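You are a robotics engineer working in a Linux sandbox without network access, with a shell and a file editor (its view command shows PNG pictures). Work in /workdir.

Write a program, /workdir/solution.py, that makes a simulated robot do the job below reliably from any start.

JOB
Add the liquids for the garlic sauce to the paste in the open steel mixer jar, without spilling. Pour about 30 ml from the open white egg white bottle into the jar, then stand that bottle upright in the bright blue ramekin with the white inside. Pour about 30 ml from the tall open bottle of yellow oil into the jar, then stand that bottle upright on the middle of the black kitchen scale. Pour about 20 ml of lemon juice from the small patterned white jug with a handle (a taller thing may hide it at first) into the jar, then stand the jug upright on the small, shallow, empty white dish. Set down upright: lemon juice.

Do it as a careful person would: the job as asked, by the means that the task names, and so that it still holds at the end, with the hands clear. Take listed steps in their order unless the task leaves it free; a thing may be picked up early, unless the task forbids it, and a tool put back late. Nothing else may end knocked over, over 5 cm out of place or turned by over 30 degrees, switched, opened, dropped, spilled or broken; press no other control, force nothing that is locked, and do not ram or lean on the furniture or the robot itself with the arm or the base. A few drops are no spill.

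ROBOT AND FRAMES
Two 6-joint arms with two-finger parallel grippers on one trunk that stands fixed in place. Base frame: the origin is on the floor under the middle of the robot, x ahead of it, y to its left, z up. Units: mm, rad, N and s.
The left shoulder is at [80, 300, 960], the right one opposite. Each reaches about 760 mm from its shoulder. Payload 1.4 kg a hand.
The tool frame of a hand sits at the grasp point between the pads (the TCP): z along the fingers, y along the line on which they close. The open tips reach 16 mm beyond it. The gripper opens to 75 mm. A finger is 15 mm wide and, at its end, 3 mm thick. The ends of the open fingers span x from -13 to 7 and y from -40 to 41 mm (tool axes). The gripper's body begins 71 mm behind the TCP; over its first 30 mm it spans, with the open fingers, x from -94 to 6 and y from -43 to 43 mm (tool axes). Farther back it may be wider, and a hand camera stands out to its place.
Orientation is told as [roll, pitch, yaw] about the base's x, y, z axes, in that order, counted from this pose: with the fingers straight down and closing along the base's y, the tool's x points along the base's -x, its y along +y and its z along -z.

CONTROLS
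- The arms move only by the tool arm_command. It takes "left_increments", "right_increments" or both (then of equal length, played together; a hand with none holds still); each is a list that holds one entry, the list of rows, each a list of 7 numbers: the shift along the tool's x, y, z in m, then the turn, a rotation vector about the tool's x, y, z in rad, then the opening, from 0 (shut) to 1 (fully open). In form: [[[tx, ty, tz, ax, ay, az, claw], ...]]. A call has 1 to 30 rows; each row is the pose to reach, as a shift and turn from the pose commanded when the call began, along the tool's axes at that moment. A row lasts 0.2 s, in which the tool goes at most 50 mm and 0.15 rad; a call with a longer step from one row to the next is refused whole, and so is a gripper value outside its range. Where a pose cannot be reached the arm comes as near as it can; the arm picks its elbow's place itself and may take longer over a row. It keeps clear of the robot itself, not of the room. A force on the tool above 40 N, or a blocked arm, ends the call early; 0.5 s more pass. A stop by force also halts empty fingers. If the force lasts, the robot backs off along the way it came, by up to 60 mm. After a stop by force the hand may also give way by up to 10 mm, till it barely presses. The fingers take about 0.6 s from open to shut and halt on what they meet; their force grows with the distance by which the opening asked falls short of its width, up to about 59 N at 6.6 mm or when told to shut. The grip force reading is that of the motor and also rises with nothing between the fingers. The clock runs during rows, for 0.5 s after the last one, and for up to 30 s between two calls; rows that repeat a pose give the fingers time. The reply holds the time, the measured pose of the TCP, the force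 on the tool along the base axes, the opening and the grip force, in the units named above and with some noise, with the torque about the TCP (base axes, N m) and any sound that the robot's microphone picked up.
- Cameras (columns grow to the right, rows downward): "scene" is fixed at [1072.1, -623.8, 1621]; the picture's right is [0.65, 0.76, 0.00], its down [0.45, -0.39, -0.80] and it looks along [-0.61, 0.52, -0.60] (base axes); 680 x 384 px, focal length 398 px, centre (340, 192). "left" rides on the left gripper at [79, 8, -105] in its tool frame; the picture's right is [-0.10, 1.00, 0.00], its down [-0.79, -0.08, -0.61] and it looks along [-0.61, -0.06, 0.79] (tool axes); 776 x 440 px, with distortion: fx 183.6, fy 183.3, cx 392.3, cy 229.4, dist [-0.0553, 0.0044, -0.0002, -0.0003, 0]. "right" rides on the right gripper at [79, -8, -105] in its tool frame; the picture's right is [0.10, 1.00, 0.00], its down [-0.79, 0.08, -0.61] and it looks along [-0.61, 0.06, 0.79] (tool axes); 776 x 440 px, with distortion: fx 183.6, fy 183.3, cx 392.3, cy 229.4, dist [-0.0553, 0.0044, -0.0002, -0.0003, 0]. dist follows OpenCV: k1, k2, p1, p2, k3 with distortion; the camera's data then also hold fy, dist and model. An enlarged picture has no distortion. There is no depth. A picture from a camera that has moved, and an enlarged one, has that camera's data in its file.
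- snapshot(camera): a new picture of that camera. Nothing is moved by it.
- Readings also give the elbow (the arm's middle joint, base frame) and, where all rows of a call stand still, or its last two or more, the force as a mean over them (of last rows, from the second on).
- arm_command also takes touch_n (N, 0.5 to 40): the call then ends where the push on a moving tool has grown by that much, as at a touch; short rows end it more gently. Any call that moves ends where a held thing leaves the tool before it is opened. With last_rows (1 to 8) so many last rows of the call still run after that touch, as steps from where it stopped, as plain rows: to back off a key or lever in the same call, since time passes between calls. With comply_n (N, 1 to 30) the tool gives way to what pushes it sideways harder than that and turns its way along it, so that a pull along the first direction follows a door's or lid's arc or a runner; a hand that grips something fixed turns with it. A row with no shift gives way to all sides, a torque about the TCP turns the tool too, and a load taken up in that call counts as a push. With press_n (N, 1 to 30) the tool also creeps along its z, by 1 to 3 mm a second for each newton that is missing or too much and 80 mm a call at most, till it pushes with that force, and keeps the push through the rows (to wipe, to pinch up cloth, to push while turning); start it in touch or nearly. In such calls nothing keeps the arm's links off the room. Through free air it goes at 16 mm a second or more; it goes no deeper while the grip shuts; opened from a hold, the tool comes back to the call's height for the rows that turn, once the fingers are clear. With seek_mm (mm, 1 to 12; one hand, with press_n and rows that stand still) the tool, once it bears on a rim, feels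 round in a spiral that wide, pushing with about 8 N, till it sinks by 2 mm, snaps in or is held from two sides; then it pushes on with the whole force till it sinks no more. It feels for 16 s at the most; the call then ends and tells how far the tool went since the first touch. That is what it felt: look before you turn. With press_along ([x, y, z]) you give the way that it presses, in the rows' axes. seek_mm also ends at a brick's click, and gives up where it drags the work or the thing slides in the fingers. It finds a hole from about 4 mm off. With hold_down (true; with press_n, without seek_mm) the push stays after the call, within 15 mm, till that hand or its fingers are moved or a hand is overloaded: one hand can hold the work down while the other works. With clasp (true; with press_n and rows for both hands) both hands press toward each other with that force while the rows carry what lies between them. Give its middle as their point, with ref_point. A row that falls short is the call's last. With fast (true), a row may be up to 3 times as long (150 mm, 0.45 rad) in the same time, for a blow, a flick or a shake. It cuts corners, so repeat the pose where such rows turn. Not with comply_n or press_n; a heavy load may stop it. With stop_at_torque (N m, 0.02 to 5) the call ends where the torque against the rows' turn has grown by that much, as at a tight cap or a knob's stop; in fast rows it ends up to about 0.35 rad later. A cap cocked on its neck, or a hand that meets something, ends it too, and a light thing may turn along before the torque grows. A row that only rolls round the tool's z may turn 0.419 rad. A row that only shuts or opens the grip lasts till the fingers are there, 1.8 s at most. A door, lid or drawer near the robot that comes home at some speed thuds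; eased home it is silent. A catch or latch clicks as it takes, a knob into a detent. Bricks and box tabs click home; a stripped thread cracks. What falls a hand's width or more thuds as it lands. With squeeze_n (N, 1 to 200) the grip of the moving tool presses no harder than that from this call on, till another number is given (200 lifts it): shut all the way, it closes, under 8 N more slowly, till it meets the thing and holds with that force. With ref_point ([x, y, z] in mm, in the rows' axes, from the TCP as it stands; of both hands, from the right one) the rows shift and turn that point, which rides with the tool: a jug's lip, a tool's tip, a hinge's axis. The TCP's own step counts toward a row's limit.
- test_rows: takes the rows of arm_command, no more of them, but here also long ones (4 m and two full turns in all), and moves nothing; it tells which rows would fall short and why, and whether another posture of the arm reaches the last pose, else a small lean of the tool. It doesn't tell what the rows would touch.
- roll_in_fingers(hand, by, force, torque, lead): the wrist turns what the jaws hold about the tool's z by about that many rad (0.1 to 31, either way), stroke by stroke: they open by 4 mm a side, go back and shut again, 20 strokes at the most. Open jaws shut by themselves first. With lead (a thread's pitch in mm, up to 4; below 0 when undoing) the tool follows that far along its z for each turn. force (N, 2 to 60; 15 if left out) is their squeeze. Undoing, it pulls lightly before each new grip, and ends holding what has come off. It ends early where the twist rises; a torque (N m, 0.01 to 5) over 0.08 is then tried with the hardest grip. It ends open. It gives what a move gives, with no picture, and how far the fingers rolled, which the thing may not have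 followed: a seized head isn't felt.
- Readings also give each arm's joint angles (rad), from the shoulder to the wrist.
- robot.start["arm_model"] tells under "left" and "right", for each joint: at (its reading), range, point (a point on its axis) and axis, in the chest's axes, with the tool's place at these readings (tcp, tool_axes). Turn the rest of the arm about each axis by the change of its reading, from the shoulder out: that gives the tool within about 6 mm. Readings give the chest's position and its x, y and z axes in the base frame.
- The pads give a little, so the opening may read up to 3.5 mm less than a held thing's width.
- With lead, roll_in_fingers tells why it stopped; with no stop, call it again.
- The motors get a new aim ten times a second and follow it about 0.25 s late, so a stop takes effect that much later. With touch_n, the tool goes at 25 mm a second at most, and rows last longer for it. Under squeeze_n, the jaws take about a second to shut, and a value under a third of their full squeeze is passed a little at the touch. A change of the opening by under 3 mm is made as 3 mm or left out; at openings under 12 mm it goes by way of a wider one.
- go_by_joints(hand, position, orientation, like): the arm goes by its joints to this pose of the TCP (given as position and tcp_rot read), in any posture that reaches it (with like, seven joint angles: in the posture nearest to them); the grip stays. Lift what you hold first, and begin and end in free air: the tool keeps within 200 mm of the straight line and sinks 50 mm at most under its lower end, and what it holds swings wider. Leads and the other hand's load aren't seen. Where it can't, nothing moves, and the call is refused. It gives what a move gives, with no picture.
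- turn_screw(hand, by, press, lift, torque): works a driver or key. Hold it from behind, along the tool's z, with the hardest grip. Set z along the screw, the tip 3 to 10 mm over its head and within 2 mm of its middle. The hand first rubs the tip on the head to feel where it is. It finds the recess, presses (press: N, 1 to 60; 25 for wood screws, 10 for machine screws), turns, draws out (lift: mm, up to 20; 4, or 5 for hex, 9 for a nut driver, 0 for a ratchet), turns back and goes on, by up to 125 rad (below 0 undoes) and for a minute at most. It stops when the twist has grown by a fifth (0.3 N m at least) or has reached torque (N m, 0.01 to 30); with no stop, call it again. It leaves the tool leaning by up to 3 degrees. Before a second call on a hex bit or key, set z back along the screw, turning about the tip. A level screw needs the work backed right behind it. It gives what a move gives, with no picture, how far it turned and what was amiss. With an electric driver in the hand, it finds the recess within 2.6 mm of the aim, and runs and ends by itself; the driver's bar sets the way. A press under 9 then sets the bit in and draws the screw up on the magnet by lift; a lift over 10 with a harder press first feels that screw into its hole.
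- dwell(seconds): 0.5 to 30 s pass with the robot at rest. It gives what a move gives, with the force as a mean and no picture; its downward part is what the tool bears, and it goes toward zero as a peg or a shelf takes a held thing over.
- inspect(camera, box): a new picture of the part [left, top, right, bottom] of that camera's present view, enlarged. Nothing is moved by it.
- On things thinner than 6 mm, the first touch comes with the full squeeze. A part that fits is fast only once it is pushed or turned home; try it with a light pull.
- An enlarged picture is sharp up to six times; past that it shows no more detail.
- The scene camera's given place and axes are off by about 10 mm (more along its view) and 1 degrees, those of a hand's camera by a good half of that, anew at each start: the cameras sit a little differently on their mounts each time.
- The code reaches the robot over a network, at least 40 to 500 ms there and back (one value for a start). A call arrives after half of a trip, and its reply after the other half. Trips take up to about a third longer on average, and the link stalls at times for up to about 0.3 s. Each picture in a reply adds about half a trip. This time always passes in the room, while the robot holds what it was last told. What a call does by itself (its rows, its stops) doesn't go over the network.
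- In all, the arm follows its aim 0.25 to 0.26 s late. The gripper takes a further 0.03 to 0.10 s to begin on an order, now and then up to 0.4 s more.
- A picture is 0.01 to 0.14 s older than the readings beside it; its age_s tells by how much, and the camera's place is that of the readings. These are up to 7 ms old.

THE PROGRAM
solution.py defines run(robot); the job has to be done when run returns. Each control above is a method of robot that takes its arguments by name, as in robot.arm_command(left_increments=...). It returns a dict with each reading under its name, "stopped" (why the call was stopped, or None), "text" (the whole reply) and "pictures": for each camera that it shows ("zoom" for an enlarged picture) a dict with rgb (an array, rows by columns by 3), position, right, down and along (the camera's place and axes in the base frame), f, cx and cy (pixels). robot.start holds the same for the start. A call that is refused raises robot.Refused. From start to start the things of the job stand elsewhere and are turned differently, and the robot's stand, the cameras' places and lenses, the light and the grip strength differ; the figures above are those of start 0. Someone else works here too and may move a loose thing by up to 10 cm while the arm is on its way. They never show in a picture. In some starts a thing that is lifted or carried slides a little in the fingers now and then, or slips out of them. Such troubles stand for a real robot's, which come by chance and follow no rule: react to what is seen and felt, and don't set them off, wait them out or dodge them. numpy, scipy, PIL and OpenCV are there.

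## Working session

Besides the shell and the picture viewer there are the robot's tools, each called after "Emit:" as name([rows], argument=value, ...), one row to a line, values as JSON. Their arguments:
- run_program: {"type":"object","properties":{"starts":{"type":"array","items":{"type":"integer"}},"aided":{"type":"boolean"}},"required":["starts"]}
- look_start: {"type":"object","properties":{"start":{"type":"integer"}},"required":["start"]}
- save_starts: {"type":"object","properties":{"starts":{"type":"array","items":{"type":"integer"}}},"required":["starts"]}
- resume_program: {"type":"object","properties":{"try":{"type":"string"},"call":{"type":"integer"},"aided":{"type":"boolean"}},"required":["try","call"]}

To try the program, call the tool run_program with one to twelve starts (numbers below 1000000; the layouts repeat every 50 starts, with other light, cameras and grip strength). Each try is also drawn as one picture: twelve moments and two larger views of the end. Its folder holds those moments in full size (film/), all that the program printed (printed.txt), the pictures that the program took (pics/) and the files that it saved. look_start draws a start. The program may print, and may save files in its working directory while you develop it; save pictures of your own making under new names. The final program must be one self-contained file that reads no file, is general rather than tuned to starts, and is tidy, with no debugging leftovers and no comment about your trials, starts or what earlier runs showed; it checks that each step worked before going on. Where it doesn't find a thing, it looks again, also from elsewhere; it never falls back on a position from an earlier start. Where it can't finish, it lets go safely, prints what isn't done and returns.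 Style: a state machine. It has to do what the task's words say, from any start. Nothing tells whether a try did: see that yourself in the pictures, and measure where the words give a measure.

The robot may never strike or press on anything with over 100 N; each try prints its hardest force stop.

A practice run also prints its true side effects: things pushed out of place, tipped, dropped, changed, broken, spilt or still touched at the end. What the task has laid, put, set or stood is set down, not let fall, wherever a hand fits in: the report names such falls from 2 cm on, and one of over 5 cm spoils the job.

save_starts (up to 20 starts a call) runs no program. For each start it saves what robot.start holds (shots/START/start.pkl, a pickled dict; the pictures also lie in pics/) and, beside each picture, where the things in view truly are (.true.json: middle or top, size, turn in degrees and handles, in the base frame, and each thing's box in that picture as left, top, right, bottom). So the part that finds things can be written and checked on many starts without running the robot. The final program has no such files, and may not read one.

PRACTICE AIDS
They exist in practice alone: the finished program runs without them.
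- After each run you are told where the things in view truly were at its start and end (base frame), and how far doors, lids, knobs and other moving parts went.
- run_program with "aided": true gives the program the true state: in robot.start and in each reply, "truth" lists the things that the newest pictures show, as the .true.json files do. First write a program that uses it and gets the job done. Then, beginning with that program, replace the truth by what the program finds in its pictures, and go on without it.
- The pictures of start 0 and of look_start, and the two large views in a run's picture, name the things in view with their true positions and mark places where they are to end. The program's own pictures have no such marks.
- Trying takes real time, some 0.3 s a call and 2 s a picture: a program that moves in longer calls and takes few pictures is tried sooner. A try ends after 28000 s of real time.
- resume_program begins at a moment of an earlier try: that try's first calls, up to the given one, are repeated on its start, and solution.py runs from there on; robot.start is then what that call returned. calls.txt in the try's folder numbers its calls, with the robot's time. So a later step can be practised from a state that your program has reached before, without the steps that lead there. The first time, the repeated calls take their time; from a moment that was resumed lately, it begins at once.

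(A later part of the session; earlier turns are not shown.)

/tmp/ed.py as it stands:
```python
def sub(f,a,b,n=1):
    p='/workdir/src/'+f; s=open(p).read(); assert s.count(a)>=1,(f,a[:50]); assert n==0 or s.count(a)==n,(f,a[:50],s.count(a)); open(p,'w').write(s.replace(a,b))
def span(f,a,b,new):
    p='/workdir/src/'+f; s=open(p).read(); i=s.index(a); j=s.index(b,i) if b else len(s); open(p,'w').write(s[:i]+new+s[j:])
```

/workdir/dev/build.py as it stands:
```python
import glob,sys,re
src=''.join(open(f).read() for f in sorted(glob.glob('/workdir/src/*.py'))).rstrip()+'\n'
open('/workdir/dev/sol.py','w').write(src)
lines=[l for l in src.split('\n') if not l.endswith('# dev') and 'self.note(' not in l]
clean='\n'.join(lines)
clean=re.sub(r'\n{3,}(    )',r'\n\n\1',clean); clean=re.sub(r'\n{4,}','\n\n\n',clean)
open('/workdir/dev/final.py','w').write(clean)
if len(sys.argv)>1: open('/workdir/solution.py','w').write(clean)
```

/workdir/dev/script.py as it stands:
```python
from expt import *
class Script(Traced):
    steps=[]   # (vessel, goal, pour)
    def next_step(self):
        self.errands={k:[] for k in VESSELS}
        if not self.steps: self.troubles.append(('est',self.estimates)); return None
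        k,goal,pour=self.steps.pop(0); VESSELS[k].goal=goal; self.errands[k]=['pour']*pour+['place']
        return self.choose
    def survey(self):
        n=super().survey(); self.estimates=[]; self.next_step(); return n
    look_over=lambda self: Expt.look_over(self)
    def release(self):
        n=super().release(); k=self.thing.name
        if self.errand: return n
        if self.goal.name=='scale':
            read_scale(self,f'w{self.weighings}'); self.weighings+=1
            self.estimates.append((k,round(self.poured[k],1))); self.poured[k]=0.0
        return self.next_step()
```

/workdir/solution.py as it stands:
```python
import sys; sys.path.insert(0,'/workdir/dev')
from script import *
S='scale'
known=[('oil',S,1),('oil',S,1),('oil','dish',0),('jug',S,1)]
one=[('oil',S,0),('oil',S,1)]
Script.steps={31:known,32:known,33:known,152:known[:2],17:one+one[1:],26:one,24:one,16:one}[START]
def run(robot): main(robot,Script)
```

```bash
cd /workdir/dev; python3 build.py x; cd ..; wc solution.py; grep -n "^# -----" solution.py; sed -n 1,345p solution.py
```

```text
  2007  12630 103000 solution.py
20:# ---------------------------------------------------------------- geometry (mm, rad)
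113:# ---------------------------------------------------------------- arm kinematics
167:# ---------------------------------------------------------------- shapes of the things
307:# ---------------------------------------------------------------- shape of the robot
342:# ---------------------------------------------------------------- pictures
488:# ---------------------------------------------------------------- fitting shapes to pictures
582:# ---------------------------------------------------------------- searching the counter
674:# ---------------------------------------------------------------- calibration and what stands where
862:# ---------------------------------------------------------------- moving the arms and taking pictures
1041:# ---------------------------------------------------------------- planning
1348:# ---------------------------------------------------------------- measuring the dose
1538:# ---------------------------------------------------------------- the job
"""Pour egg white, oil and lemon juice into the mixer jar, and stand each vessel on its place.

The things are found by fitting their outlines to the pictures, which also calibrates the arms and the cameras.
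For each liquid one hand grips the vessel from the side and tips it over the jar in small steps. The other hand's
camera watches the stream, and the amount is reckoned from where it begins, the vessel's shape and the tilt since.
The states of the job, and how it recovers from a slip or a thing that has moved, are in the class Job at the end.
"""
import itertools
import math
import time
from dataclasses import dataclass

import cv2
import numpy as np
from scipy.ndimage import median_filter
from scipy.optimize import least_squares
from scipy.spatial import cKDTree
from scipy.spatial.transform import Rotation

# ---------------------------------------------------------------- geometry (mm, rad)

X, Y, Z = np.eye(3)
DEG = math.pi / 180
COUNTER = 900.0


def unit(v):
    return v / np.maximum(np.linalg.norm(v, axis=-1, keepdims=True), 1e-9)


def rot(axis, angle):
    """Rotation matrices about one axis, for any array of angles."""
    cross = np.cross(np.eye(3), axis)
    angle = np.asarray(angle, float)[..., None, None]
    return np.eye(3) + np.sin(angle) * cross + (1 - np.cos(angle)) * (cross @ cross)


def turn(vector):
    return Rotation.from_rotvec(vector).as_matrix()


def turn_of(matrix):
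    return Rotation.from_matrix(matrix).as_rotvec()


def pose(R=np.eye(3), p=(0, 0, 0)):
    R, p = np.asarray(R, float), np.asarray(p, float)
    T = np.zeros(np.broadcast_shapes(R.shape[:-2], p.shape[:-1]) + (4, 4))
    T[..., :3, :3], T[..., :3, 3], T[..., 3, 3] = R, p, 1
    return T


def shift(*p):
    return pose(p=p if len(p) == 3 else p[0])


def inv(T):
    back = np.swapaxes(T[..., :3, :3], -1, -2)
    return pose(back, -(back @ T[..., :3, 3:])[..., 0])


def apply(T, points):
    points = np.asarray(points, float)
    return points @ np.swapaxes(T[..., :3, :3], -1, -2) + (T[..., None, :3, 3] if points.ndim > 1 else T[..., :3, 3])


def nudged(T, delta):
    """T shifted by delta[:3] and turned about its origin by delta[3:], both in base axes."""
    return pose(turn(delta[..., 3:]) @ T[..., :3, :3], T[..., :3, 3] + delta[..., :3])


def difference(A, B):
    """The delta that nudges B onto A."""
    return np.concatenate([A[..., :3, 3] - B[..., :3, 3], turn_of(A[..., :3, :3] @ np.swapaxes(B[..., :3, :3], -1, -2))], -1)


def between(A, B, count=12):
    return nudged(A, np.linspace(0, 1, count)[:, None] * difference(B, A))


def polar(radius, angle, z=0.0):
    return np.stack(np.broadcast_arrays(radius * np.cos(angle), radius * np.sin(angle), z), -1)


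def azimuth(v):
    return np.arctan2(v[..., 1], v[..., 0])


def wrap(angle):
    return (angle + math.pi) % (2 * math.pi) - math.pi


def lean(T):
    """The angle between a frame's z and the vertical."""
    return math.acos(np.clip(T[2, 2], -1, 1))


def heading(bearing, dip, roll=0.0):
    """Tool axes with the fingers pointing along a bearing, dipped below level, and the camera underneath."""
    return rot(Z, bearing) @ rot(Y, math.pi / 2 + np.asarray(dip)) @ rot(Z, roll)


def along(line, step):
    """Evenly spaced points on a polyline, and its direction at each."""
    line = np.asarray(line, float)
    run = np.r_[0, np.cumsum(np.linalg.norm(np.diff(line, axis=0), axis=1))]
    count = max(1, round(run[-1] / step))
    at = (np.arange(count) + 0.5) * run[-1] / count
    points = np.stack([np.interp(at, run, column) for column in line.T], -1)
    return points, unit(np.diff(line, axis=0))[np.searchsorted(run, at) - 1]


# ---------------------------------------------------------------- arm kinematics

SIDE = {'left': 1.0, 'right': -1.0}
UPPER_ARM, FOREARM, FOREARM_BEND, WRIST = 264.0, 252.2, 0.2402, 74.0
STRAIGHTEST = math.cos(0.23)
WRIST_TO_TCP = np.array([44.0, 0.0, 166.4])
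JOINT_RANGE = np.array([[-2.583, 3.019], [-1.536, 2.059], [0.035, 3.054],
                        [-1.536, 1.536], [0.035, 3.107], [-2.059, 2.059]])


def arm_base(hand):
    return np.array([60.0, 300.0 * SIDE[hand], 960.0])


def chain(hand, q):
    """Tool poses and the places of shoulder, elbow, forearm end and wrist for arrays of joint angles."""
    q, side = np.asarray(q, float), SIDE[hand]
    bearing = -side * q[..., 0]
    pitch = q[..., 1] + q[..., 2] + q[..., 3]
    links = [arm_base(hand) + polar(20.0, bearing)]
    for length, angle in (UPPER_ARM, q[..., 1]), (FOREARM, q[..., 1] + q[..., 2] - FOREARM_BEND), (WRIST, pitch):
        links.append(links[-1] + length * polar(np.sin(angle), bearing, np.cos(angle)))
    R = rot(Z, bearing) @ rot(Y, pitch) @ rot(X, side * (math.pi / 2 - q[..., 4])) @ rot(Z, -side * q[..., 5])
    return pose(R, links[-1] + R @ WRIST_TO_TCP), np.stack(links, -2)


def forward(hand, q):
    return chain(hand, q)[0]


def room_in_range(q):
    return np.minimum(q - JOINT_RANGE[:, 0], JOINT_RANGE[:, 1] - q).min(-1)


def inverse(hand, T):
    """Joint angles for arrays of tool poses, and the angle left to the nearest limit (below 0: out of reach)."""
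    side, R = SIDE[hand], T[..., :3, :3]
    wrist = T[..., :3, 3] - R @ WRIST_TO_TCP - arm_base(hand)
    bearing = azimuth(wrist)
    M = rot(Z, -bearing) @ R
    pitch = (np.arctan2(M[..., 0, 2], M[..., 2, 2]) + 0.8) % (2 * math.pi) - 0.8
    out = np.hypot(wrist[..., 0], wrist[..., 1]) - 20 - WRIST * np.sin(pitch)
    up = wrist[..., 2] - WRIST * np.cos(pitch)
    stretch = (out ** 2 + up ** 2 - UPPER_ARM ** 2 - FOREARM ** 2) / (2 * UPPER_ARM * FOREARM)
    bend = np.arccos(np.clip(stretch, -1, STRAIGHTEST))
    shoulder = np.arctan2(out, up) - np.arctan2(FOREARM * np.sin(bend), UPPER_ARM + FOREARM * np.cos(bend))
    elbow = bend + FOREARM_BEND
    q = np.stack([-side * bearing, shoulder, elbow, pitch - shoulder - elbow,
                  math.pi / 2 + side * np.arcsin(np.clip(M[..., 1, 2], -1, 1)),
                  -side * np.arctan2(M[..., 1, 0], M[..., 1, 1])], -1)
    off_singular = np.minimum(bend - 0.25 - 4 * np.maximum(stretch - STRAIGHTEST, 0), np.hypot(wrist[..., 0], wrist[..., 1]) / 300 - 0.25)
    return q, np.minimum(room_in_range(q), off_singular)


# ---------------------------------------------------------------- shapes of the things

# A cue is the change of (lightness, redness, yellowness) across an edge, or on a line against both its sides.
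ANY, DARKER, LIGHTER, WHITER = (0, 0, 0), (-1, 0, 0), (1, 0, 0), (0.3, 0.3, 0.9)
BLUER, TEAL, YELLOW, BROWN = (-0.3, -0.3, -0.9), (-0.5, -1.0, -0.5), (0, 0.5, 1.0), (-0.7, 0.7, 0.4)


def circle(radius, z, step=9.0):
    return polar(radius, np.linspace(0, 2 * math.pi, max(8, round(2 * math.pi * radius / step)), endpoint=False), z)


def block(*spans, step=14.0):
    """Points on the faces of a box."""
    grid = np.stack(np.meshgrid(*[np.linspace(a, b, 2 + int((b - a) / step)) for a, b in spans]), -1).reshape(-1, 3)
    return grid[np.any((grid == grid.min(0)) | (grid == grid.max(0)), axis=1)]


class Shape:
    """The outline of a thing in its own frame, z up from the middle of its foot.

    wall:    (radius, z) from foot to top, for a round thing
    outline: (lowest z, highest z, cue) of the stretches of the wall that show as a silhouette
    rings:   (radius, z, cue, width); width 0 is an edge, its cue holding on the side of the thing's middle
    wires:   (polyline, cue, width) fixed in the thing; an edge's cue holds on its left, seen from above
    tubes:   (polyline, radius, cue), such as a handle
    paint:   (colour, radius, z) of surfaces that face a camera
    body:    points on the surface, for a thing that is not round
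    """

    def __init__(self, wall, outline=(), rings=(), wires=(), tubes=(), paint=(), body=None):
        self.wall = np.array(wall, float)
        self.outline, self.rings, self.wires, self.tubes, self.paint = outline, rings, wires, tubes, paint
        self.radius, self.height = self.wall.max(0)
        self.round, self.turnable = body is None, len(wires) + len(tubes) > 0
        if self.round:
            body = np.vstack([circle(r, z) for r, z in [self.wall[0], *along(self.wall, 9)[0], self.wall[-1]]])
        self.span = np.abs(body[:, :2]).max()
        self.parts = [body] + [(along(line, 7)[0][:, None] + radius * np.r_[np.eye(3), -np.eye(3)]).reshape(-1, 3)
                               for line, radius, _ in tubes]

    def radius_at(self, z):
        return np.interp(z, self.wall[:, 1], self.wall[:, 0])

    def hides(self, points, eye, margin=-0.8):
        """Whether the lines from these points to the eye pass through the body."""
        ray = unit(eye - points)
        level = np.maximum(np.hypot(ray[:, 0], ray[:, 1]), 0.2)
        nearest = -(points[:, :2] * ray[:, :2]).sum(1) / level ** 2
        run = nearest[:, None] + np.linspace(-1, 1, 13) * self.radius / level[:, None]
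        run = np.clip(run, 2.0, np.linalg.norm(eye - points, axis=1)[:, None])
        x, y, z = np.moveaxis(points[:, None] + run[..., None] * ray[:, None], -1, 0)
        return ((z > -margin) & (z < self.height + margin) & (np.hypot(x, y) < self.radius_at(z) + margin)).any(1)

    def round_edges(self, eye, step):
        bearing = azimuth(eye)
        wall, slope = along(self.wall, step)
        for low, high, cue in self.outline:
            keep = (wall[:, 1] > low) & (wall[:, 1] < high) & (slope[:, 1] > 0.3)
            (r, z), (dr, dz) = wall[keep].T, slope[keep].T
            cosine = (r + dr / dz * (eye[2] - z)) / max(math.hypot(*eye[:2]), 1.0)
            r, z, dr, dz, cosine = (a[np.abs(cosine) < 0.95] for a in (r, z, dr, dz, cosine))
            for angle in bearing + np.arccos(cosine), bearing - np.arccos(cosine):
                yield polar(r, angle, z), polar(dr, angle, dz), polar(-dz, angle, dr), cue, 0
        for r, z, cue, width in self.rings:
            angle = bearing + np.linspace(0, 2 * math.pi, max(12, round(2 * math.pi * r / step)), endpoint=False)
            points = polar(r, angle, z)
            inward = polar(-0.2, angle, 1.0 if z < self.height / 2 else -1.0) if z < self.height - 4 else polar(-1.0, angle)
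            yield points, polar(1.0, angle + math.pi / 2), inward, cue, width

    def turned_edges(self, eye, step):
        for line, cue, width in self.wires:
            points, direction = along(line, step)
            yield points, direction, np.cross(Z, direction), cue, width
        for line, radius, cue in self.tubes:
            points, direction = along(line, step)
            aside = unit(np.cross(direction, eye - points))
            for sign in 1, -1:
                yield points + sign * radius * aside, direction, -sign * aside, cue, 0

    def edges(self, eye, step, round_part=True, turned_part=True):
        """Rows of [point, direction, inward direction, cue, width] for the edges that an eye there sees."""
        parts = [*(self.round_edges(eye, step) if round_part else ()),
                 *(self.turned_edges(eye, step) if turned_part else ())]
        rows = np.vstack([np.c_[p, d, i, np.tile([*cue, width], (len(p), 1))] for p, d, i, cue, width in parts])
        return rows[~self.hides(rows[:, :3], eye)]


def rounded_rectangle(half_x, half_y, corner, z):
    angle = np.linspace(0, math.pi / 2, 5)
    arcs = [polar(corner, angle + k * math.pi / 2, z) + [sx * (half_x - corner), sy * (half_y - corner), 0]
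            for k, (sx, sy) in enumerate([(1, 1), (-1, 1), (-1, -1), (1, -1)])]
    return np.vstack(arcs + [arcs[0][:1]])


def upright_curve(points):
    return [(x, 0, z) for x, z in points]


def spout(radius):
    angle = np.linspace(-0.5, 0.5, 9)
    return polar(radius + 7.0 * np.exp(-(angle / 0.36) ** 2), angle, 79.5)


# The jug's spout points along its x, the jar's handle too; the scale's display lies toward its -x.
SHAPES = {
    'egg': Shape(
        [(25.5, 0), (28.2, 5), (28.2, 93), (26.5, 99), (15, 119), (15, 138)], [(4, 118, ANY), (124, 138, ANY)],
        [(26, 0.5, ANY, 0), (28.2, 21.4, TEAL, 2), (28.2, 78, TEAL, 2), (16.8, 121.5, TEAL, 3), (14.7, 138, ANY, 0)],
        paint=[('white', 28, 10), ('white', 28, 87), ('white', 21, 109), ('white', 15, 131)]),
    'oil': Shape(
        [(28, 0), (30.8, 6), (30.8, 138), (13.5, 192), (13.5, 218)], [(4, 190, ANY)],
        [(28.5, 0.5, ANY, 0), (31, 44.6, BROWN, 2.5), (31, 110, BROWN, 2.5), (15.2, 201, YELLOW, 3)],
        paint=[('yellow', 30.8, 20), ('yellow', 30.8, 33)]),
    'jug': Shape(
        [(22, 0), (23, 3), (28.7, 22), (29.8, 29), (28.8, 38), (24.9, 55), (23.7, 64), (24.4, 80)], [(2, 70, ANY)],
        [(22.2, 0.5, ANY, 0), (23.5, 79.5, LIGHTER, 2.5)], [(spout(23.5), LIGHTER, 2.5)],
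        [(upright_curve([(-28, 66.5), (-38, 69.5), (-50, 65), (-57.5, 54), (-56, 44), (-48, 33), (-38, 23), (-32, 21)]), 4.1, ANY)],
        [('white', 27, 16), ('white', 28, 40), ('white', 23.5, 64)]),
    'jar': Shape(
        [(52.8, 0), (52.8, 18), (55.3, 19), (55.3, 42), (57.5, 45), (59.7, 60), (70, 165), (80, 168), (80, 171)],
        [(1, 41, DARKER), (46, 160, ANY)],
        [(53, 0, DARKER, 0), (56, 42.6, LIGHTER, 0), (80, 169, ANY, 0), (71.5, 171, ANY, 0)],
        tubes=[(upright_curve([(100, 60), (103, 158)]), 9.0, DARKER), (upright_curve([(78, 156), (96, 156)]), 8.0, DARKER)],
        paint=[('black', 53.5, 10), ('black', 56, 30)]),
    'ramekin': Shape(
        [(42.2, 0), (43.5, 38), (45, 40), (45, 44), (42.7, 46)], [(1, 44, BLUER)],
        [(42, 0, BLUER, 0), (42.7, 46, WHITER, 0)],
        paint=[('blue', 42.5, 10), ('blue', 43.5, 34)]),
    'dish': Shape(
        [(30, 0), (32, 3), (42, 10), (46.5, 20), (47.3, 25), (46, 26)], [(8, 25, ANY)],
        [(47.3, 25, ANY, 0), (42.3, 10.3, ANY, 0)],
        paint=[('white', 0, 10), ('white', 18, 12), ('white', -25, 12)]),
    'scale': Shape(
        [(1, 0), (1, 17)],
        wires=[(rounded_rectangle(110, 85, 18, 17), DARKER, 0),
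               (rounded_rectangle(12.7, 30.5, 1, 18) - 85.3 * X, LIGHTER, 0)],
        paint=[('black', r, 18) for r in (-60, -30, 0, 40, 70)], body=block((-110, 110), (-85, 85), (17, 19))),
}


# ---------------------------------------------------------------- shape of the robot

FULL_OPENING = 75.0
# Along a finger: tool z, how far its back reaches in x, and its thickness.
FINGER = np.array([(16, -8, 3), (4, -19, 4.8), (-8, -30, 7.2), (-20, -42, 11.8), (-33, -55, 17), (-46, -85, 22), (-58, -94, 24)], float)


def hand_parts(hand, opening, step=18):
    """Points on the convex parts of a hand, in its tool frame: two fingers, palm, motor and camera."""
    sections = FINGER if step > 12 else np.vstack([FINGER, along(FINGER, step)[0]])
    fingers = [np.array([(x, side * (opening / 2 + y), z) for z, back, thick in sections for y in (0, thick)
                         for x in np.linspace(7, back, 2 + int((7 - back) / step))]) for side in (1, -1)]
    palm = block((-95, 7), (-43, 43), (-87, -62), step=step)
    motor = polar(30.0, np.arange(10)[:, None] * math.pi / 5, np.linspace(-90, -190, 5)).reshape(-1, 3) - 44 * X
    camera = np.vstack([block((74, 103), (-11, 11), (-135, -106)), [(x, 0, -122) for x in range(-10, 75, 14)]])
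    return [*fingers, palm, motor, camera + 9 * SIDE[hand] * Y]


def finger_outline(opening):
    """The edges of both fingers that their own camera sees against the room."""
    wires = []
    for side in 1, -1:
        inner = [(back, side * (opening / 2 + 0.03 * (16 - z)), z) for z, back, _ in FINGER[3::-1]]
        outer = [(7, side * (opening / 2 + thick), z) for z, _, thick in FINGER[:6]]
        wires.append((np.array(inner + [(7, side * opening / 2, 16)] + outer) - [0.5, 0, 4.5], ANY, 0))
    return Shape([(0, 0), (0, 1)], wires=wires)


def link_parts(links):
    """Points round the upper arm, the forearm and the wrist."""
    ball = unit(block((-1, 1), (-1, 1), (-1, 1), step=2))
    return [(np.linspace(a, b, count)[:, None] + radius * ball).reshape(-1, 3)
            for a, b, radius, count in zip(links, links[1:], (45, 40, 36), (9, 9, 3))]


# ---------------------------------------------------------------- pictures

def remap(image, uv):
    flat = uv.reshape(len(uv), -1, 2).astype(np.float32)
```

```bash
cd /workdir; sed -n 674,1040p solution.py
```

```text
# ---------------------------------------------------------------- calibration and what stands where

# An arm's errors: six joint offsets, a shift, and its camera's shift and turn on the mount.
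ARM_SPREAD = np.r_[np.array([0.7, 0.5, 1.0, 2.5, 2.2, 3.5]) * DEG, [15] * 3, [5] * 3, [0.7 * DEG] * 3]
SCENE_SPREAD = np.r_[[12] * 3, [1.2 * DEG] * 3]
# Scores of a fit that may be, and that surely is, the thing.
LIKELY, SURE = 0.33, 0.42


def joint_angles(readings, hand):
    return np.delete(readings[hand + '_joint angles'], 2)


class Calibration:
    """What the readings miss: the errors of each arm and of the scene camera."""

    def __init__(self, start):
        self.errors = {'left': np.zeros(15), 'right': np.zeros(15), 'scene': np.zeros(6)}
        self.home = {hand: joint_angles(start, hand) for hand in SIDE}
        self.mount = {hand: inv(forward(hand, self.home[hand])) @ View(start['pictures'][hand], hand, {}).told for hand in SIDE}

    def chain(self, hand, q):
        T, links = chain(hand, q + self.errors[hand][:6])
        return shift(self.errors[hand][6:9]) @ T, links + self.errors[hand][6:9]

    def tool(self, hand, q):
        return self.chain(hand, q)[0]

    def joints(self, hand, T):
        """The readings at which the tool truly is at T, and the angle that they leave to the nearest limit."""
        q, spare = inverse(hand, shift(-self.errors[hand][6:9]) @ T)
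        q = q - self.errors[hand][:6]
        return q, np.minimum(spare, np.minimum(inverse(hand, forward(hand, q))[1], room_in_range(q)))

    def camera_in_hand(self, hand):
        return nudged(self.mount[hand], self.errors[hand][9:])

    def camera(self, view):
        if view.camera == 'scene':
            return nudged(view.told, self.errors['scene'])
        return self.tool(view.camera, view.postures[view.camera][0]) @ self.camera_in_hand(view.camera)

    def arm_parts(self, hand, q, opening):
        T, links = self.chain(hand, q)
        return [apply(T, part) for part in hand_parts(hand, opening)] + link_parts(links)

    def robot_parts(self, view):
        parts = [part for hand, posture in view.postures.items() for part in self.arm_parts(hand, *posture)]
        return [part for part in parts if np.linalg.norm(part - view.eye, axis=1).min() > 25]

    def take_bearings(self, view):
        """Measure how a wide view lies to the room's lines, and where it has its own fingers."""
        view.pose = self.camera(view)
        if view.camera != 'scene':
            q, opening = view.postures[view.camera]
            match = fit(view, finger_outline(opening), self.tool(view.camera, q), np.r_[6, 6, 6, [DEG] * 3], 14)
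            view.fingers = match.local[:3, 3] if match.score > 0.55 else None
        view.screen(self.robot_parts(view))
        axes, information = level_with_room(view, (4 if view.camera == 'scene' else 11) * DEG)
        view.level = axes, weight_of(information, [0.2 * DEG] * 3)

    def adjust(self, views, things):
        """Solve for all errors and the things' places at once."""
        def misfit(x):
            self.errors = dict(left=x[:15], right=x[15:30], scene=x[30:36])
            for view in views:
                view.pose = self.camera(view)
            rows = [x[:36] / np.r_[ARM_SPREAD, ARM_SPREAD, SCENE_SPREAD]]
            rows += [(self.tool(hand, q) - forward(hand, q))[:3, 3] / 5 for hand, q in self.home.items()]
            measured = [view.level[1] @ turn_of(view.pose[:3, :3] @ view.level[0].T) for view in views if view.level]
            measured += [(inv(self.camera_in_hand(view.camera))[:3, 3] - view.fingers) / 0.8
                         for view in views if view.fingers is not None]
            for thing, place in zip(things, x[36:].reshape(-1, 3)):
                measured += list(thing.misfit(place))
            return np.concatenate(rows + [damped(row) for row in measured])

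        start = np.concatenate([*self.errors.values(), *(thing.place for thing in things)])
        scale = np.r_[ARM_SPREAD, ARM_SPREAD, SCENE_SPREAD, [10, 10, 0.1] * len(things)]
        x = least_squares(misfit, start, x_scale=scale, ftol=1e-3, max_nfev=20).x
        misfit(x)
        for thing, place in zip(things, x[36:].reshape(-1, 3)):
            thing.pose = standing(place)


def damped(error):
    """An error in standard deviations, scaled so that a gross one weighs little."""
    size = (error ** 2).sum(-1, keepdims=True) / 16 + 1e-9
    return error * np.sqrt(np.log1p(size) / size)


def standing(place):
    return pose(rot(Z, place[2]), [place[0], place[1], COUNTER])


class Thing:
    def __init__(self, name):
        self.name, self.shape = name, SHAPES[name]
        self.pose, self.matches = None, []

    @property
    def place(self):
        return np.r_[self.pose[:2, 3], azimuth(self.pose[:3, 0])]

    def parts(self):
        return [apply(self.pose, part) for part in self.shape.parts]

    def misfit(self, place):
        errors = difference(np.array([match.pose for match in self.matches]), standing(place))
        return np.einsum('nij,nj->ni', [match.weight for match in self.matches], errors)

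    def settle(self, matches):
        """Stand the thing where these matches have it."""
        self.matches = matches
        self.pose = max(matches, key=lambda match: match.score * match.seen).pose
        self.pose = standing(least_squares(lambda place: damped(self.misfit(place)).ravel(), self.place, x_scale=[10, 10, 0.1]).x)


def evidence(shape, matches):
    return sum((match.score - 0.28) * match.seen + 0.2 * min(colour_support(match.view, shape, match.pose[None, :3, 3])[0], 0)
               for match in matches)


class World:
    """The things found so far, and the means to find them."""

    def __init__(self, start):
        self.calibration = Calibration(start)
        self.things = {name: Thing(name) for name in SHAPES}

    def others(self, *but):
        return [thing for thing in self.things.values() if thing.pose is not None and thing not in but]

    def screen(self, views, thing):
        """Note what may hide a thing in these views. Round things count from their near side."""
        parts = [(part, min(other.shape.radius, 35)) for other in self.others(thing) for part in other.parts()]
        for view in views:
            view.screen([part + near * unit(view.eye - part) for part, near in parts] + self.calibration.robot_parts(view))

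    def candidates(self, thing, views, allowed, blur):
        spread = (ROUGHLY if blur > 1 else CLOSELY) + (0 if thing.shape.round else TURNING)
        for starts in likely_poses(views, thing.shape, allowed, blur, 5):
            matches = [fit(view, thing.shape, start, spread, turned_part=not thing.shape.round) for view, start in zip(views, starts)]
            yield [match for match in matches if match.seen > 0.25]

    def find(self, thing, views, blur=1, near=None, least=0.55):
        """Search the counter, or the part of it near a place, for a thing."""
        self.screen(views, thing)
        allowed = np.ones(WORKTOP.shape[:2], bool) if near is None else np.linalg.norm(WORKTOP - near, axis=2) < 135
        for other in self.others(thing):
            if other.pose[2, 3] < COUNTER + 25:
                allowed &= np.linalg.norm(WORKTOP[..., :2] - other.pose[:2, 3], axis=2) > 0.7 * (other.shape.span + thing.shape.span)
        matches = max(self.candidates(thing, views, allowed, blur), key=lambda matches: evidence(thing.shape, matches))
        if evidence(thing.shape, matches) < least or max(match.score for match in matches) < SURE:
            return False
        thing.settle([match for match in matches if match.score > LIKELY])
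        return True

    def spot(self, thing, view, spread=NEARBY, reach=10):
        """Fit a thing in one view, close to where it is thought to be."""
        self.screen([view], thing)
        return fit(view, thing.shape, thing.pose, spread + thing.shape.turnable * TURNING, reach)

    def stays(self, thing, views):
        """Whether a thing is where it was, as far as these views tell. If they show it nearby, it is put there."""
        matches = [match for match in (self.spot(thing, view) for view in views) if match.seen > 0.25]
        if sum((match.score - SURE) * match.seen for match in matches) >= 0:
            return True
        before = thing.pose[:3, 3]
        if not self.find(thing, views, near=before, least=max(0.22, evidence(thing.shape, matches) + 0.1)):
            return any(match.score > LIKELY for match in matches)
        self.refine(thing, views)
        return np.linalg.norm(thing.pose[:2, 3] - before[:2]) < 10

    def refine(self, thing, views):
        """Fit a found thing anew, with its turn."""
        self.screen(views, thing)
        start, shape = thing.pose, thing.shape
        if shape.turnable:
            angles = np.arange(0, 360, 6 if shape.round else 180) * DEG
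            centres = {match.view: match.pose[:3, 3] for match in thing.matches}
            support = sum(turn_support(view, shape, pose(start[:3, :3], centres.get(view, start[:3, 3])), angles) for view in views)
            start = start @ pose(rot(Z, angles[np.argmax(support)]))
        matches = [fit(view, shape, start, CLOSELY + shape.turnable * TURNING, 7) for view in views]
        matches = [match for match in matches if match.seen > 0.25 and match.score > LIKELY]
        if matches:
            thing.settle(matches)


# ---------------------------------------------------------------- moving the arms and taking pictures

ROW_TIME = 0.2
MM_PER_STEP = np.array([1, 1, 1, 200, 200, 200])    # how far the hand's parts go for a shift or turn of the tool
JOINT_FRICTION = np.array([0.24, 0.28, 0.4, 0.42, 0.39, 0.3]) * DEG
JOINT_STIFFNESS = np.array([45, 45, 110, 10, 10, 11]) * 1000.0
COMMAND_RANGE = JOINT_RANGE + [0.012, -0.012] + np.outer(np.arange(6) == 2, [FOREARM_BEND + 0.05, 0])
BRISK, STEADY, SLOW, CREEP = (200.0, 0.62), (140.0, 0.5), (50.0, 0.25), (50.0, 0.1)


class Failed(Exception):
    """A step did not work."""


def densely(poses):
    """A path through these poses in small steps."""
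    legs = [between(A, B, 2 + int(np.abs(difference(B, A) * MM_PER_STEP).max() / 15))
            for A, B in zip(poses, poses[1:])]
    return np.concatenate([legs[0][:1]] + [leg[1:] for leg in legs])


def timed(path, pace):
    """The poses along a path, one for each row, easing in and out."""
    steps = difference(path[1:], path[:-1])
    durations = np.maximum(*(np.linalg.norm(part, axis=1) / speed for part, speed in zip(np.hsplit(steps, 2), pace))) + 1e-6
    ends = np.cumsum(durations)
    count = math.ceil(ends[-1] / ROW_TIME)
    count += min(count - 1, 2)
    rates = np.minimum(np.minimum(np.arange(1, count + 1), np.arange(count, 0, -1)), 3)
    times = np.cumsum(rates) / rates.sum() * ends[-1]
    k = np.minimum(np.searchsorted(ends, times), len(steps) - 1)
    return nudged(path[k], steps[k] * (1 + (times - ends[k]) / durations[k])[:, None])


class Arm:
    """One arm: its readings, what it holds, and what its soft joints need on top of a wanted posture."""

    def __init__(self, hand, calibration, readings):
        self.hand, self.calibration = hand, calibration
        self.read(readings)
        self.command, self.opening = forward(hand, self.q), FULL_OPENING
        self.last_way, self.bias = np.zeros(6), np.zeros(6)
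        self.held, self.in_hand, self.weight = None, np.eye(4), 0.0

    def read(self, readings):
        self.q, self.width = joint_angles(readings, self.hand), readings[self.hand + '_gripper_width']

    @property
    def tool(self):
        return self.calibration.tool(self.hand, self.q)

    def joints(self, T):
        return self.calibration.joints(self.hand, T)

    def parts(self):
        return self.calibration.arm_parts(self.hand, self.q, self.width)

    def sag(self, q):
        """How far each joint gives under one newton at the middle of the held thing."""
        middle = apply(self.in_hand, [0, 0, 0.38 * self.held.shape.height]) if self.held else np.zeros(3)
        height = apply(forward(self.hand, q[..., None, :] + 1e-3 * np.r_[np.zeros((1, 6)), np.eye(6)]), middle)[..., 2]
        return (height[..., 1:] - height[..., :1]) / 1e-3 / JOINT_STIFFNESS

    def commands(self, poses, weight):
        """The poses to command so that the tool goes through the given ones, its load changing to weight at the start."""
        q = self.joints(densely([self.tool, *poses]))[0]
        ways = [self.last_way]
        for step in np.diff(q, axis=0):
            ways.append(np.clip(ways[-1] + step / (0.1 * DEG), -1, 1))
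        self.last_way, self.weight = ways[-1], weight
        wanted = np.clip(q + JOINT_FRICTION * ways + weight * self.sag(q) + self.bias, *COMMAND_RANGE.T)
        return np.concatenate([self.command[None], forward(self.hand, wanted)])

    def swing_to(self, q):
        """The poses on the way to a posture if each joint turns evenly."""
        return list(self.calibration.tool(self.hand, np.linspace(self.q, q, 12)[1:]))

    def learn(self):
        """Put down what the joints lack of their command to the load first, and the rest to a bias."""
        lack = inverse(self.hand, self.command)[0] - self.q - JOINT_FRICTION * self.last_way
        sag = self.sag(self.q)
        if self.weight > 0:
            self.weight = max(0.1, lack @ sag / (sag @ sag))
        self.bias = lack - self.weight * sag


class Rig:
    """The robot: moves, grips and pictures."""

    def __init__(self, robot):
        self.robot, self.time = robot, robot.start['t']
        self.began = self.pause = 0.0
        self.world = World(robot.start)
        self.arms = {hand: Arm(hand, self.world.calibration, robot.start) for hand in SIDE}

    def other(self, arm):
        return next(other for other in self.arms.values() if other is not arm)

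    def play(self, rows):
        """Command a list of poses for each of one or both arms."""
        length = max(map(len, rows.values()))
        for first in range(0, length, 30):
            call = {}
            for arm, poses in rows.items():
                poses = poses[np.minimum(np.arange(first, min(first + 30, length)), len(poses) - 1)]
                steps = inv(arm.command) @ poses
                claw = np.full(len(poses), arm.opening / FULL_OPENING)
                call[arm.hand + '_increments'] = [np.c_[steps[:, :3, 3] / 1000, turn_of(steps[:, :3, :3]), claw].tolist()]
                arm.command = poses[-1]
            before, duration = self.time, ROW_TIME * len(poses) + 0.5
            self.take(self.robot.arm_command(**call), rows)
            self.began, self.pause = self.time - duration, self.time - duration - before

    def read(self, reply):
        self.time = reply['t']
        for arm in self.arms.values():
            arm.read(reply)
            if arm.held:
                arm.held.pose = arm.tool @ arm.in_hand

    def take(self, reply, moved):
        self.read(reply)
        short = any(arm.hand + ' hand out of reach' in reply['text'] for arm in moved)
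        if reply['stopped'] or short:
            for arm in moved:
                self.stay(arm)
            raise Failed(reply['stopped'] or 'a pose was out of reach')

    def stay(self, arm):
        """A call that ends early leaves the commanded pose unknown: command one that keeps the arm where it is."""
        arm.weight, arm.bias = arm.weight * (arm.width > 10), np.zeros(6)
        q = arm.q + arm.weight * arm.sag(arm.q)
        T = arm.command = forward(arm.hand, q)
        angles = Rotation.from_matrix(T[:3, :3] * [-1, 1, -1]).as_euler('xyz')
        try:
            self.read(self.robot.go_by_joints(hand=arm.hand, position=T[:3, 3].tolist(), orientation=angles.tolist(),
                                              like=np.insert(q, 2, 0).tolist()))
        except self.robot.Refused:
            arm.command = forward(arm.hand, arm.q)

    def move(self, arm, poses, pace=STEADY, weight=None):
        self.move_all({arm: poses}, pace, weight)

    def move_all(self, paths, pace=BRISK, weight=None):
        self.play({arm: timed(arm.commands(poses, arm.weight if weight is None else weight), pace) for arm, poses in paths.items()})
        for arm in paths:
            arm.learn()

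    def nudge(self, arm, start, goal, pace):
        """Move on by the step between two poses, leaving the allowances for load and friction as they are."""
        q = inverse(arm.hand, arm.command)[0] + arm.joints(goal)[0] - arm.joints(start)[0]
        self.play({arm: timed(np.array([arm.command, forward(arm.hand, np.clip(q, *COMMAND_RANGE.T))]), pace)})

    def settle(self, arm, T, within=2.0):
        for _ in range(3):
            if np.linalg.norm(difference(arm.tool, T) * [1, 1, 1, 120, 120, 120]) < within:
                break
            self.move(arm, [T], SLOW)

    def grip(self, arm, opening):
        arm.opening = opening
        self.play({arm: np.array([arm.command] * 4)})

    def view(self, picture, camera):
        view = View(picture, camera, {hand: (arm.q, arm.width) for hand, arm in self.arms.items()})
        view.pose = self.world.calibration.camera(view)
        return view

    def picture(self, camera):
        return self.view(self.robot.snapshot(camera=camera)['pictures'][camera], camera)

    def enlarged(self, wide, pixels):
        """A new, enlarged picture of the part of a wide view that has these pixels."""
        low = np.clip(pixels.min(0), 0, wide.size - 20)
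        high = np.clip(pixels.max(0), low + 19, wide.size - 1)
        reply = self.robot.inspect(camera=wide.camera, box=[*map(float, low), *map(float, high)])
        return self.view(reply['pictures']['zoom'], wide.camera)
```

```bash
cd /workdir; sed -n 1110,1347p solution.py; python3 -m pyflakes solution.py 2>&1 | head; grep -n -i "dev\b\|debug\|trial\|run 0\|start [0-9]\|open(\|pickle\|note(" solution.py; awk 'length>130' solution.py | wc -l; awk '{ if (length>m) m=length } END {print m}' solution.py
```

```text
    return T @ shift(0, 0, -distance)


def inward(arm, T):
    return unit((arm_base(arm.hand) - T[:3, 3]) * [1, 1, 0])


def lift_off(arm, T, goal):
    """The poses that lift a thing off the counter, or out of its goal."""
    if np.linalg.norm(T[:2, 3] - goal.pose[:2, 3]) < 45:
        return [raised(T, 50)]
    return [raised(T, 10), shift(35 * Z + 10 * inward(arm, T)) @ T]


class Space:
    """Tells how much room an arm has, with a given thing in its hand, among the things and the other arm."""

    def __init__(self, rig, arm, but=(), held=None, in_hand=None, opening=FULL_OPENING, also=()):
        self.arm, self.held, self.in_hand, self.opening = arm, held, in_hand, opening
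        stands = [arm_base(hand) + circle(55, z) for hand in SIDE for z in range(-100, 51, 15)]
        parts = [part for thing in rig.world.others(held, *but) for part in thing.parts()]
        self.obstacles = cKDTree(np.vstack([*stands, *parts, *rig.other(arm).parts(), *also]))
        self.hand = np.vstack(hand_parts(arm.hand, opening))
        self.load = apply(in_hand, np.vstack(held.shape.parts)[::2]) if held else np.zeros((0, 3))

    def distance(self, points):
        return self.obstacles.query(points, distance_upper_bound=AMPLE + 45)[0].min(-1)

    def room(self, poses):
        """The least gap at each pose, up to AMPLE; below 0 where the arm can't take the pose."""
        q, spare = self.arm.joints(poses)
        if spare.min() < -0.03:
            return np.minimum(spare * 100, -1)
        links = self.arm.calibration.chain(self.arm.hand, q)[1]
        forearm = np.linspace(links[:, 1], links[:, 2], 8, axis=1)
        hand = apply(poses, self.hand)
        gaps = [self.distance(np.concatenate([hand, apply(poses, self.load)], 1)), hand[..., 2].min(1) - COUNTER + 12,
                self.distance(np.concatenate([forearm, links[:, 3:]], 1)) - 38, 16 + spare * 200]
        return np.minimum(np.min(gaps, 0), AMPLE)

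    def room_along(self, poses):
        return self.room(densely(poses)).min()

    def route(self, start, goal):
        """The poses to go through: straight if there is room, else rising and drawing in on the way."""
        def aside(T, rise, draw):
            return shift(Z * max(0, rise - T[2, 3]) + draw * inward(self.arm, T)) @ T

        ends = self.room(np.array([start, goal]))
        options = [] if self.held else [[start, *self.arm.swing_to(self.arm.joints(goal)[0])]]
        for rise in 0, *np.arange(min(start[2, 3], goal[2, 3]) + 50, 1330, 50):
            for draw_start, draw_goal in (0, 0), (90, 0), (0, 90), (90, 90):
                options.append([start, aside(start, rise, 0), aside(start, rise, draw_start),
                                aside(goal, rise, draw_goal), aside(goal, rise, 0), goal])
                options.append([start, aside(start, rise, draw_start), aside(goal, rise, draw_goal), goal])
        options.sort(key=lambda poses: np.linalg.norm(np.diff(np.array(poses)[:, :3, 3], axis=0), axis=1).sum())
        best = -np.inf, None
        for poses in options:
            path = densely(poses)
            apart = [np.linalg.norm(path[:, :3, 3] - T[:3, 3], axis=1) for T in (start, goal)]
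            wanted = np.minimum(np.minimum(*(room - 3 + 0.08 * far for room, far in zip(ends, apart))), 25)
            room = self.room(path)
            if (room >= wanted).all() and room.min() > 0:
                return poses[1:]
            best = max(best, (room.min() + 0.1 * (room - wanted).min(), poses), key=lambda pair: pair[0])
        return best[1][1:] if best[0] > 9 else self.detour(start, goal, np.clip(ends.min() - 2, 1, 9))

    def detour(self, start, goal, least):
        """Grow ways from both ends through poses picked at random, till two of them meet."""
        dice, trees = np.random.default_rng(0), ([[start]], [[goal]])
        for _ in range(900):
            via = nudged(dice.choice(between(start, goal)), dice.uniform([-160, -140, 0, 0, 0, -0.7], [30, 140, 160, 0, 0, 0.7]))
            if self.room(via[None])[0] > least + 4:
                for tree in trees:
                    ways = sorted(tree, key=lambda way: 40 * len(way) + np.linalg.norm(difference(way[-1], via) * MM_PER_STEP))
                    tree += itertools.islice((way + [via] for way in ways[:3] if self.room_along([way[-1], via]) > least), 1)
                if all(tree[-1][-1] is via for tree in trees):
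                    return trees[0][-1][1:] + trees[1][-1][-2::-1]
        return None


class Pour:
    """One way to tip a held vessel over the jar: toward a bearing, over the place of its rim that lies at spin."""

    def __init__(self, space, jar, bearing, spin, nearer, gap):
        self.space, self.jar, self.vessel = space, jar, VESSELS[space.held.name]
        self.bearing, self.spin, self.nearer, self.gap = bearing, spin, nearer, gap
        self.lip = polar(self.vessel.lip[0], spin, self.vessel.lip[1])

    def tools(self, tilts):
        """The tool's poses at these tilts: the lip comes over the jar before anything can run, as low as clears its rim."""
        space, rim, tilts = self.space, self.jar.pose[:3, 3] + Z * self.jar.shape.height, np.asarray(tilts, float)
        short = self.nearer + 130 * np.maximum(1 - tilts / self.vessel.dry_tilt, 0)
        lip = rim + polar(self.vessel.lead, self.bearing) + short[:, None] * inward(space.arm, self.jar.pose)
        axes = rot(Z, self.bearing) @ rot(Y, tilts * DEG) @ rot(Z, -self.spin)
        T = pose(axes, lip - axes @ self.lip) @ inv(space.in_hand)
        points = apply(T, np.vstack([space.hand, space.load])) - rim
        beyond = np.clip(np.hypot(points[..., 0], points[..., 1]) - self.jar.shape.radius - 18, 0, 70)
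        T[:, 2, 3] += (self.gap - points[..., 2] - beyond).max(1)
        return T

    def tool(self, tilt):
        return self.tools([tilt])[0]

    def stream_gap(self, hand):
        """How far the falling liquid passes from a tree of points on the hand."""
        fall = np.arange(0, 120, 3.0)[:, None]
        axes = rot(Y, np.linspace(self.vessel.steepest - 24, self.vessel.steepest - 6, 3) * DEG) @ rot(Z, -self.spin)
        stream = np.vstack([throw * np.sqrt(fall) * X - fall * Z for throw in (0, 2.5)]) @ axes + self.lip
        return hand.query(apply(self.space.in_hand, stream.reshape(-1, 3)))[0].min()

    def parts(self, tilt):
        """Points on the arm and the vessel at this tilt."""
        arm, T = self.space.arm, self.tool(tilt)
        vessel = [apply(T @ self.space.in_hand, part) for part in self.space.held.shape.parts]
        return arm.calibration.arm_parts(arm.hand, arm.joints(T)[0], 60) + vessel

    def lip_at(self, T):
        return apply(T @ self.space.in_hand, self.lip)


def looking_from(arm, eye, target):
    """The tool's pose at which its camera is at eye and has the target in the clear, under the fingers."""
    sight = unit(target - eye)
    axes = heading(azimuth(sight), math.asin(-sight[2]) + 3 * DEG)
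    return pose(axes, eye - axes @ arm.calibration.mount[arm.hand][:3, 3])


def watching_pose(rig, arm, pour, tried):
    """Where the free hand sees most of the stream against the jar's inside, away from the poses already tried."""
    vessel, rim = pour.vessel, pour.jar.pose[:3, 3] + Z * pour.jar.shape.height
    swept = [part for tilt in np.linspace(vessel.dry_tilt, vessel.steepest - 4, 5) for part in pour.parts(tilt)]
    space = Space(rig, arm, also=swept + pour.parts(0) + pour.parts(vessel.dry_tilt / 2))
    in_the_way = cKDTree(np.vstack(swept + [part for thing in rig.world.others(pour.space.held, pour.jar) for part in thing.parts()]))
    stream = np.r_[pour.lip_at(pour.tool(vessel.steepest - 14))[:2], rim[2]] + np.arange(-64, 45, 4)[:, None] * Z
    homeward = azimuth(arm_base(arm.hand) - rim)
    best = -np.inf, None
    for swing, rise, distance in itertools.product(np.arange(-50, 51, 10) * DEG, np.array([18, 26, 34, 42]) * DEG, (300, 360, 420)):
        eye = rim + distance * polar(math.cos(rise), homeward + swing, math.sin(rise))
        T, rays = looking_from(arm, eye, rim), unit(eye - stream)
        in_mouth = np.linalg.norm(stream + rays * (rim[2] - stream[:, 2:]) / rays[:, 2:] - rim, axis=1) < 60
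        sight_lines = stream[:, None] + rays[:, None] * np.arange(-60, 260, 8)[:, None]
        seen = 4 * np.count_nonzero(in_mouth & (in_the_way.query(sight_lines, distance_upper_bound=20)[0].min(1) > 19))
        room = space.room(T[None])[0]
        cost = 0.02 * distance + 4 * abs(swing) + sum(12 for other in tried if np.linalg.norm(other[:3, 3] - T[:3, 3]) < 90)
        best = max(best, (room - 40 * (room < 18) + 0.7 * min(seen, 48) - cost, T), key=lambda pair: pair[0])
    return best[1]


def handle_bearing(thing):
    return azimuth(-thing.pose[:3, 0])


def best_pour(space, jar):
    """The best way to pour and its merit."""
    vessel, hand = VESSELS[space.held.name], space.arm.hand
    tilts = np.r_[0, vessel.dry_tilt / 2, np.linspace(vessel.dry_tilt, vessel.steepest, 5)]
    fingers = cKDTree(np.vstack(hand_parts(hand, space.opening, 4)))
    ahead = azimuth(inv(space.in_hand)[:3, 2])
    outward = azimuth(jar.pose[:3, 3] - arm_base(hand))
    options = []
    for side, aside in itertools.product((1, -1), vessel.asides):
        spin = ahead + side * aside * DEG
        if not space.held.shape.tubes or abs(wrap(spin - math.pi)) > 50 * DEG:
            wetting = 0.6 * max(0, 18 - Pour(space, jar, 0, spin, 0, 0).stream_gap(fingers)) + 0.2 * abs(aside - vessel.asides[0])
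            crossing = side * SIDE[hand] > 0
            wanted_gap = vessel.gap if crossing or aside > 65 else 20
            for swing, nearer, gap in itertools.product(np.arange(-45, 46, 15) * DEG, (0, 15, 26, 36, 44), (20, 14, 33, 45)):
                cost = wetting + 4 * abs(swing) + vessel.crossing * crossing + 0.003 * nearer ** 2 + 0.2 * abs(gap - wanted_gap)
                options.append((cost, Pour(space, jar, outward + side * (math.pi / 2 + swing), spin, nearer, gap)))
    best = -np.inf, None
    for cost, pour in sorted(options, key=lambda option: option[0]):
        if 20 - cost > best[0] and space.arm.joints(pour.tool(vessel.dry_tilt))[1] > 0:
            poses = pour.tools(tilts)
            room, load = space.room(poses).min(), apply(poses, space.load) - jar.pose[:3, 3]
            behind = np.max(load[..., 0] - 60, where=load[..., 2] < jar.shape.height + 45, initial=0)
            best = max(best, (min(room, 20) - cost - 0.08 * behind - 30 * (room < 8), pour), key=lambda pair: pair[0])
    return best


def seat_of(goal):
    return apply(goal.pose, SEATS[goal.name])


def best_placing(rig, arm, thing, in_hand, goal):
    """The best pose of the vessel on its goal and its merit."""
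    carrying = Space(rig, arm, (goal,), thing, in_hand, 60)
    leaving = Space(rig, arm, (thing, goal))
    seat = seat_of(goal)
    outward = azimuth(seat - arm_base(arm.hand))
    best = -np.inf, None
    for swing in sorted(np.arange(-80, 81, 10) * DEG, key=abs):
        if AMPLE - 8 * abs(swing) > best[0]:
            stand = pose(rot(Z, outward + swing - azimuth(inv(in_hand)[:3, 2])), seat)
            T = stand @ inv(in_hand)
            room = min(carrying.room_along([raised(T, 80), T]), leaving.room_along([T, drawn_back(T, 65)]))
            best = max(best, (room - 8 * abs(swing), stand), key=lambda pair: pair[0])
    return best


def pushed_handle(thing, bearing, overshoot):
    """The jug's pose once the open fingers have gone this far past it, and by what angle they have turned its handle."""
    off = wrap(handle_bearing(thing) - bearing)
    push = abs(off) - (58 - 0.6 * overshoot) * DEG
    if not thing.shape.tubes or push < 0 or abs(off) > 160 * DEG:
        return thing.pose, 0.0
    return shift(rot(Z, bearing) @ [8 * push, 12 * push * np.sign(off), 0]) @ thing.pose @ pose(rot(Z, -np.sign(off) * push)), push


def best_grip(rig, arm, thing, errand):
    """The best grip for what is left of the errand with a vessel, as (merit, bearing, height, dip)."""
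    vessel, things = VESSELS[thing.name], rig.world.things
    space = Space(rig, arm, (thing,))
    outward = azimuth(thing.pose[:3, 3] - arm_base(arm.hand))
    options = []
    for rank, (height, dip) in enumerate(vessel.grips):
        for swing in np.arange(-70, 71, 5) * DEG:
            T = grip_pose(thing, outward + swing, height, dip)
            turned, push = pushed_handle(thing, outward + swing, OVERSHOOT / 2)
            path = [drawn_back(T, STANDOFF), T, shift(turned[:3, 3] - thing.pose[:3, 3]) @ T, *lift_off(arm, T, things[vessel.goal])]
            room = min(space.room_along(path), 24)
            cost = 6 * abs(swing) + 9 * push + 50 * (push > 75 * DEG) + 30 * (room < 6)
            options.append((room - cost, rank, (outward + swing, height, dip), inv(T) @ pose(turned[:3, :3], thing.pose[:3, 3])))
    best = -np.inf, 0.0, 0.0, 0.0
    for rank in range(len(vessel.grips)):
        merit, _, grip, in_hand = max((option for option in options if option[1] == rank), key=lambda option: option[0])
        if merit - rank > best[0]:
            carrying = Space(rig, arm, (), thing, in_hand, 2 * thing.shape.radius_at(grip[1]))
            pouring = best_pour(carrying, things['jar'])[0] if 'pour' in errand else 20
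            placing = best_placing(rig, arm, thing, in_hand, things[vessel.goal])[0]
            best = max(best, (merit - rank + pouring - 20 + min(placing - 20, 0), *grip))
    return best


def grip_pose(thing, bearing, height, dip):
    return pose(heading(bearing, dip * DEG), thing.pose[:3, 3] + polar(-VESSELS[thing.name].ahead, bearing, height))


python3.13: No module named pyflakes
473:    trials = turn(np.stack(np.meshgrid(steps, steps, steps), -1).reshape(-1, 3)).astype(np.float32)
474:    misfit = (planes.astype(np.float32) @ trials.transpose(0, 2, 1)) ** 2 / (noise ** 2 + 0.008 ** 2).astype(np.float32)
475:    R = trials[np.argmax(np.exp(-0.5 * misfit.min(2)) @ length)].astype(float)
545:    trials = grid @ axes[:3] @ whiten.T
548:    index = np.clip(np.round(trials @ slopes.T).astype(int) + WINDOW + 2, 0, wide.shape[1] - 1)
549:    return trials[np.argmax(wide[np.arange(len(slopes)), index].mean(1) - 0.008 * (grid ** 2).sum(1))]
13
138
```

```bash
cd /workdir/dev; grep -n "reckoned from where" -r ../src build.py; python3 - <<'E'
from ed import *
sub('10_geometry.py',"camera watches the stream, and the amount is reckoned from where it begins, the vessel's shape and the tilt since.","camera gauges the stream, and the amount is reckoned from its onset and width, the vessel's shape and the tilt.")
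E
python3 build.py x; cd ..; head -6 solution.py; python3 -c "import solution; print(solution.OIL)"; cp solution.py final_v2.py; cp -r src src_v2
```

```text
../src/10_geometry.py:5:camera watches the stream, and the amount is reckoned from where it begins, the vessel's shape and the tilt since.
"""Pour egg white, oil and lemon juice into the mixer jar, and stand each vessel on its place.

The things are found by fitting their outlines to the pictures, which also calibrates the arms and the cameras.
For each liquid one hand grips the vessel from the side and tips it over the jar in small steps. The other hand's
camera gauges the stream, and the amount is reckoned from its onset and width, the vessel's shape and the tilt.
The states of the job, and how it recovers from a slip or a thing that has moved, are in the class Job at the end.
Liquid(dose=30, filling=265, bulk=1.05, lag=9.9, delay=0.48, early=2.7, drip=0.42, faint=0.26, width=0.081, doubt=0.1, growth=1.37, trust=0.5, smear=0.45, head=16, looks=5)
```

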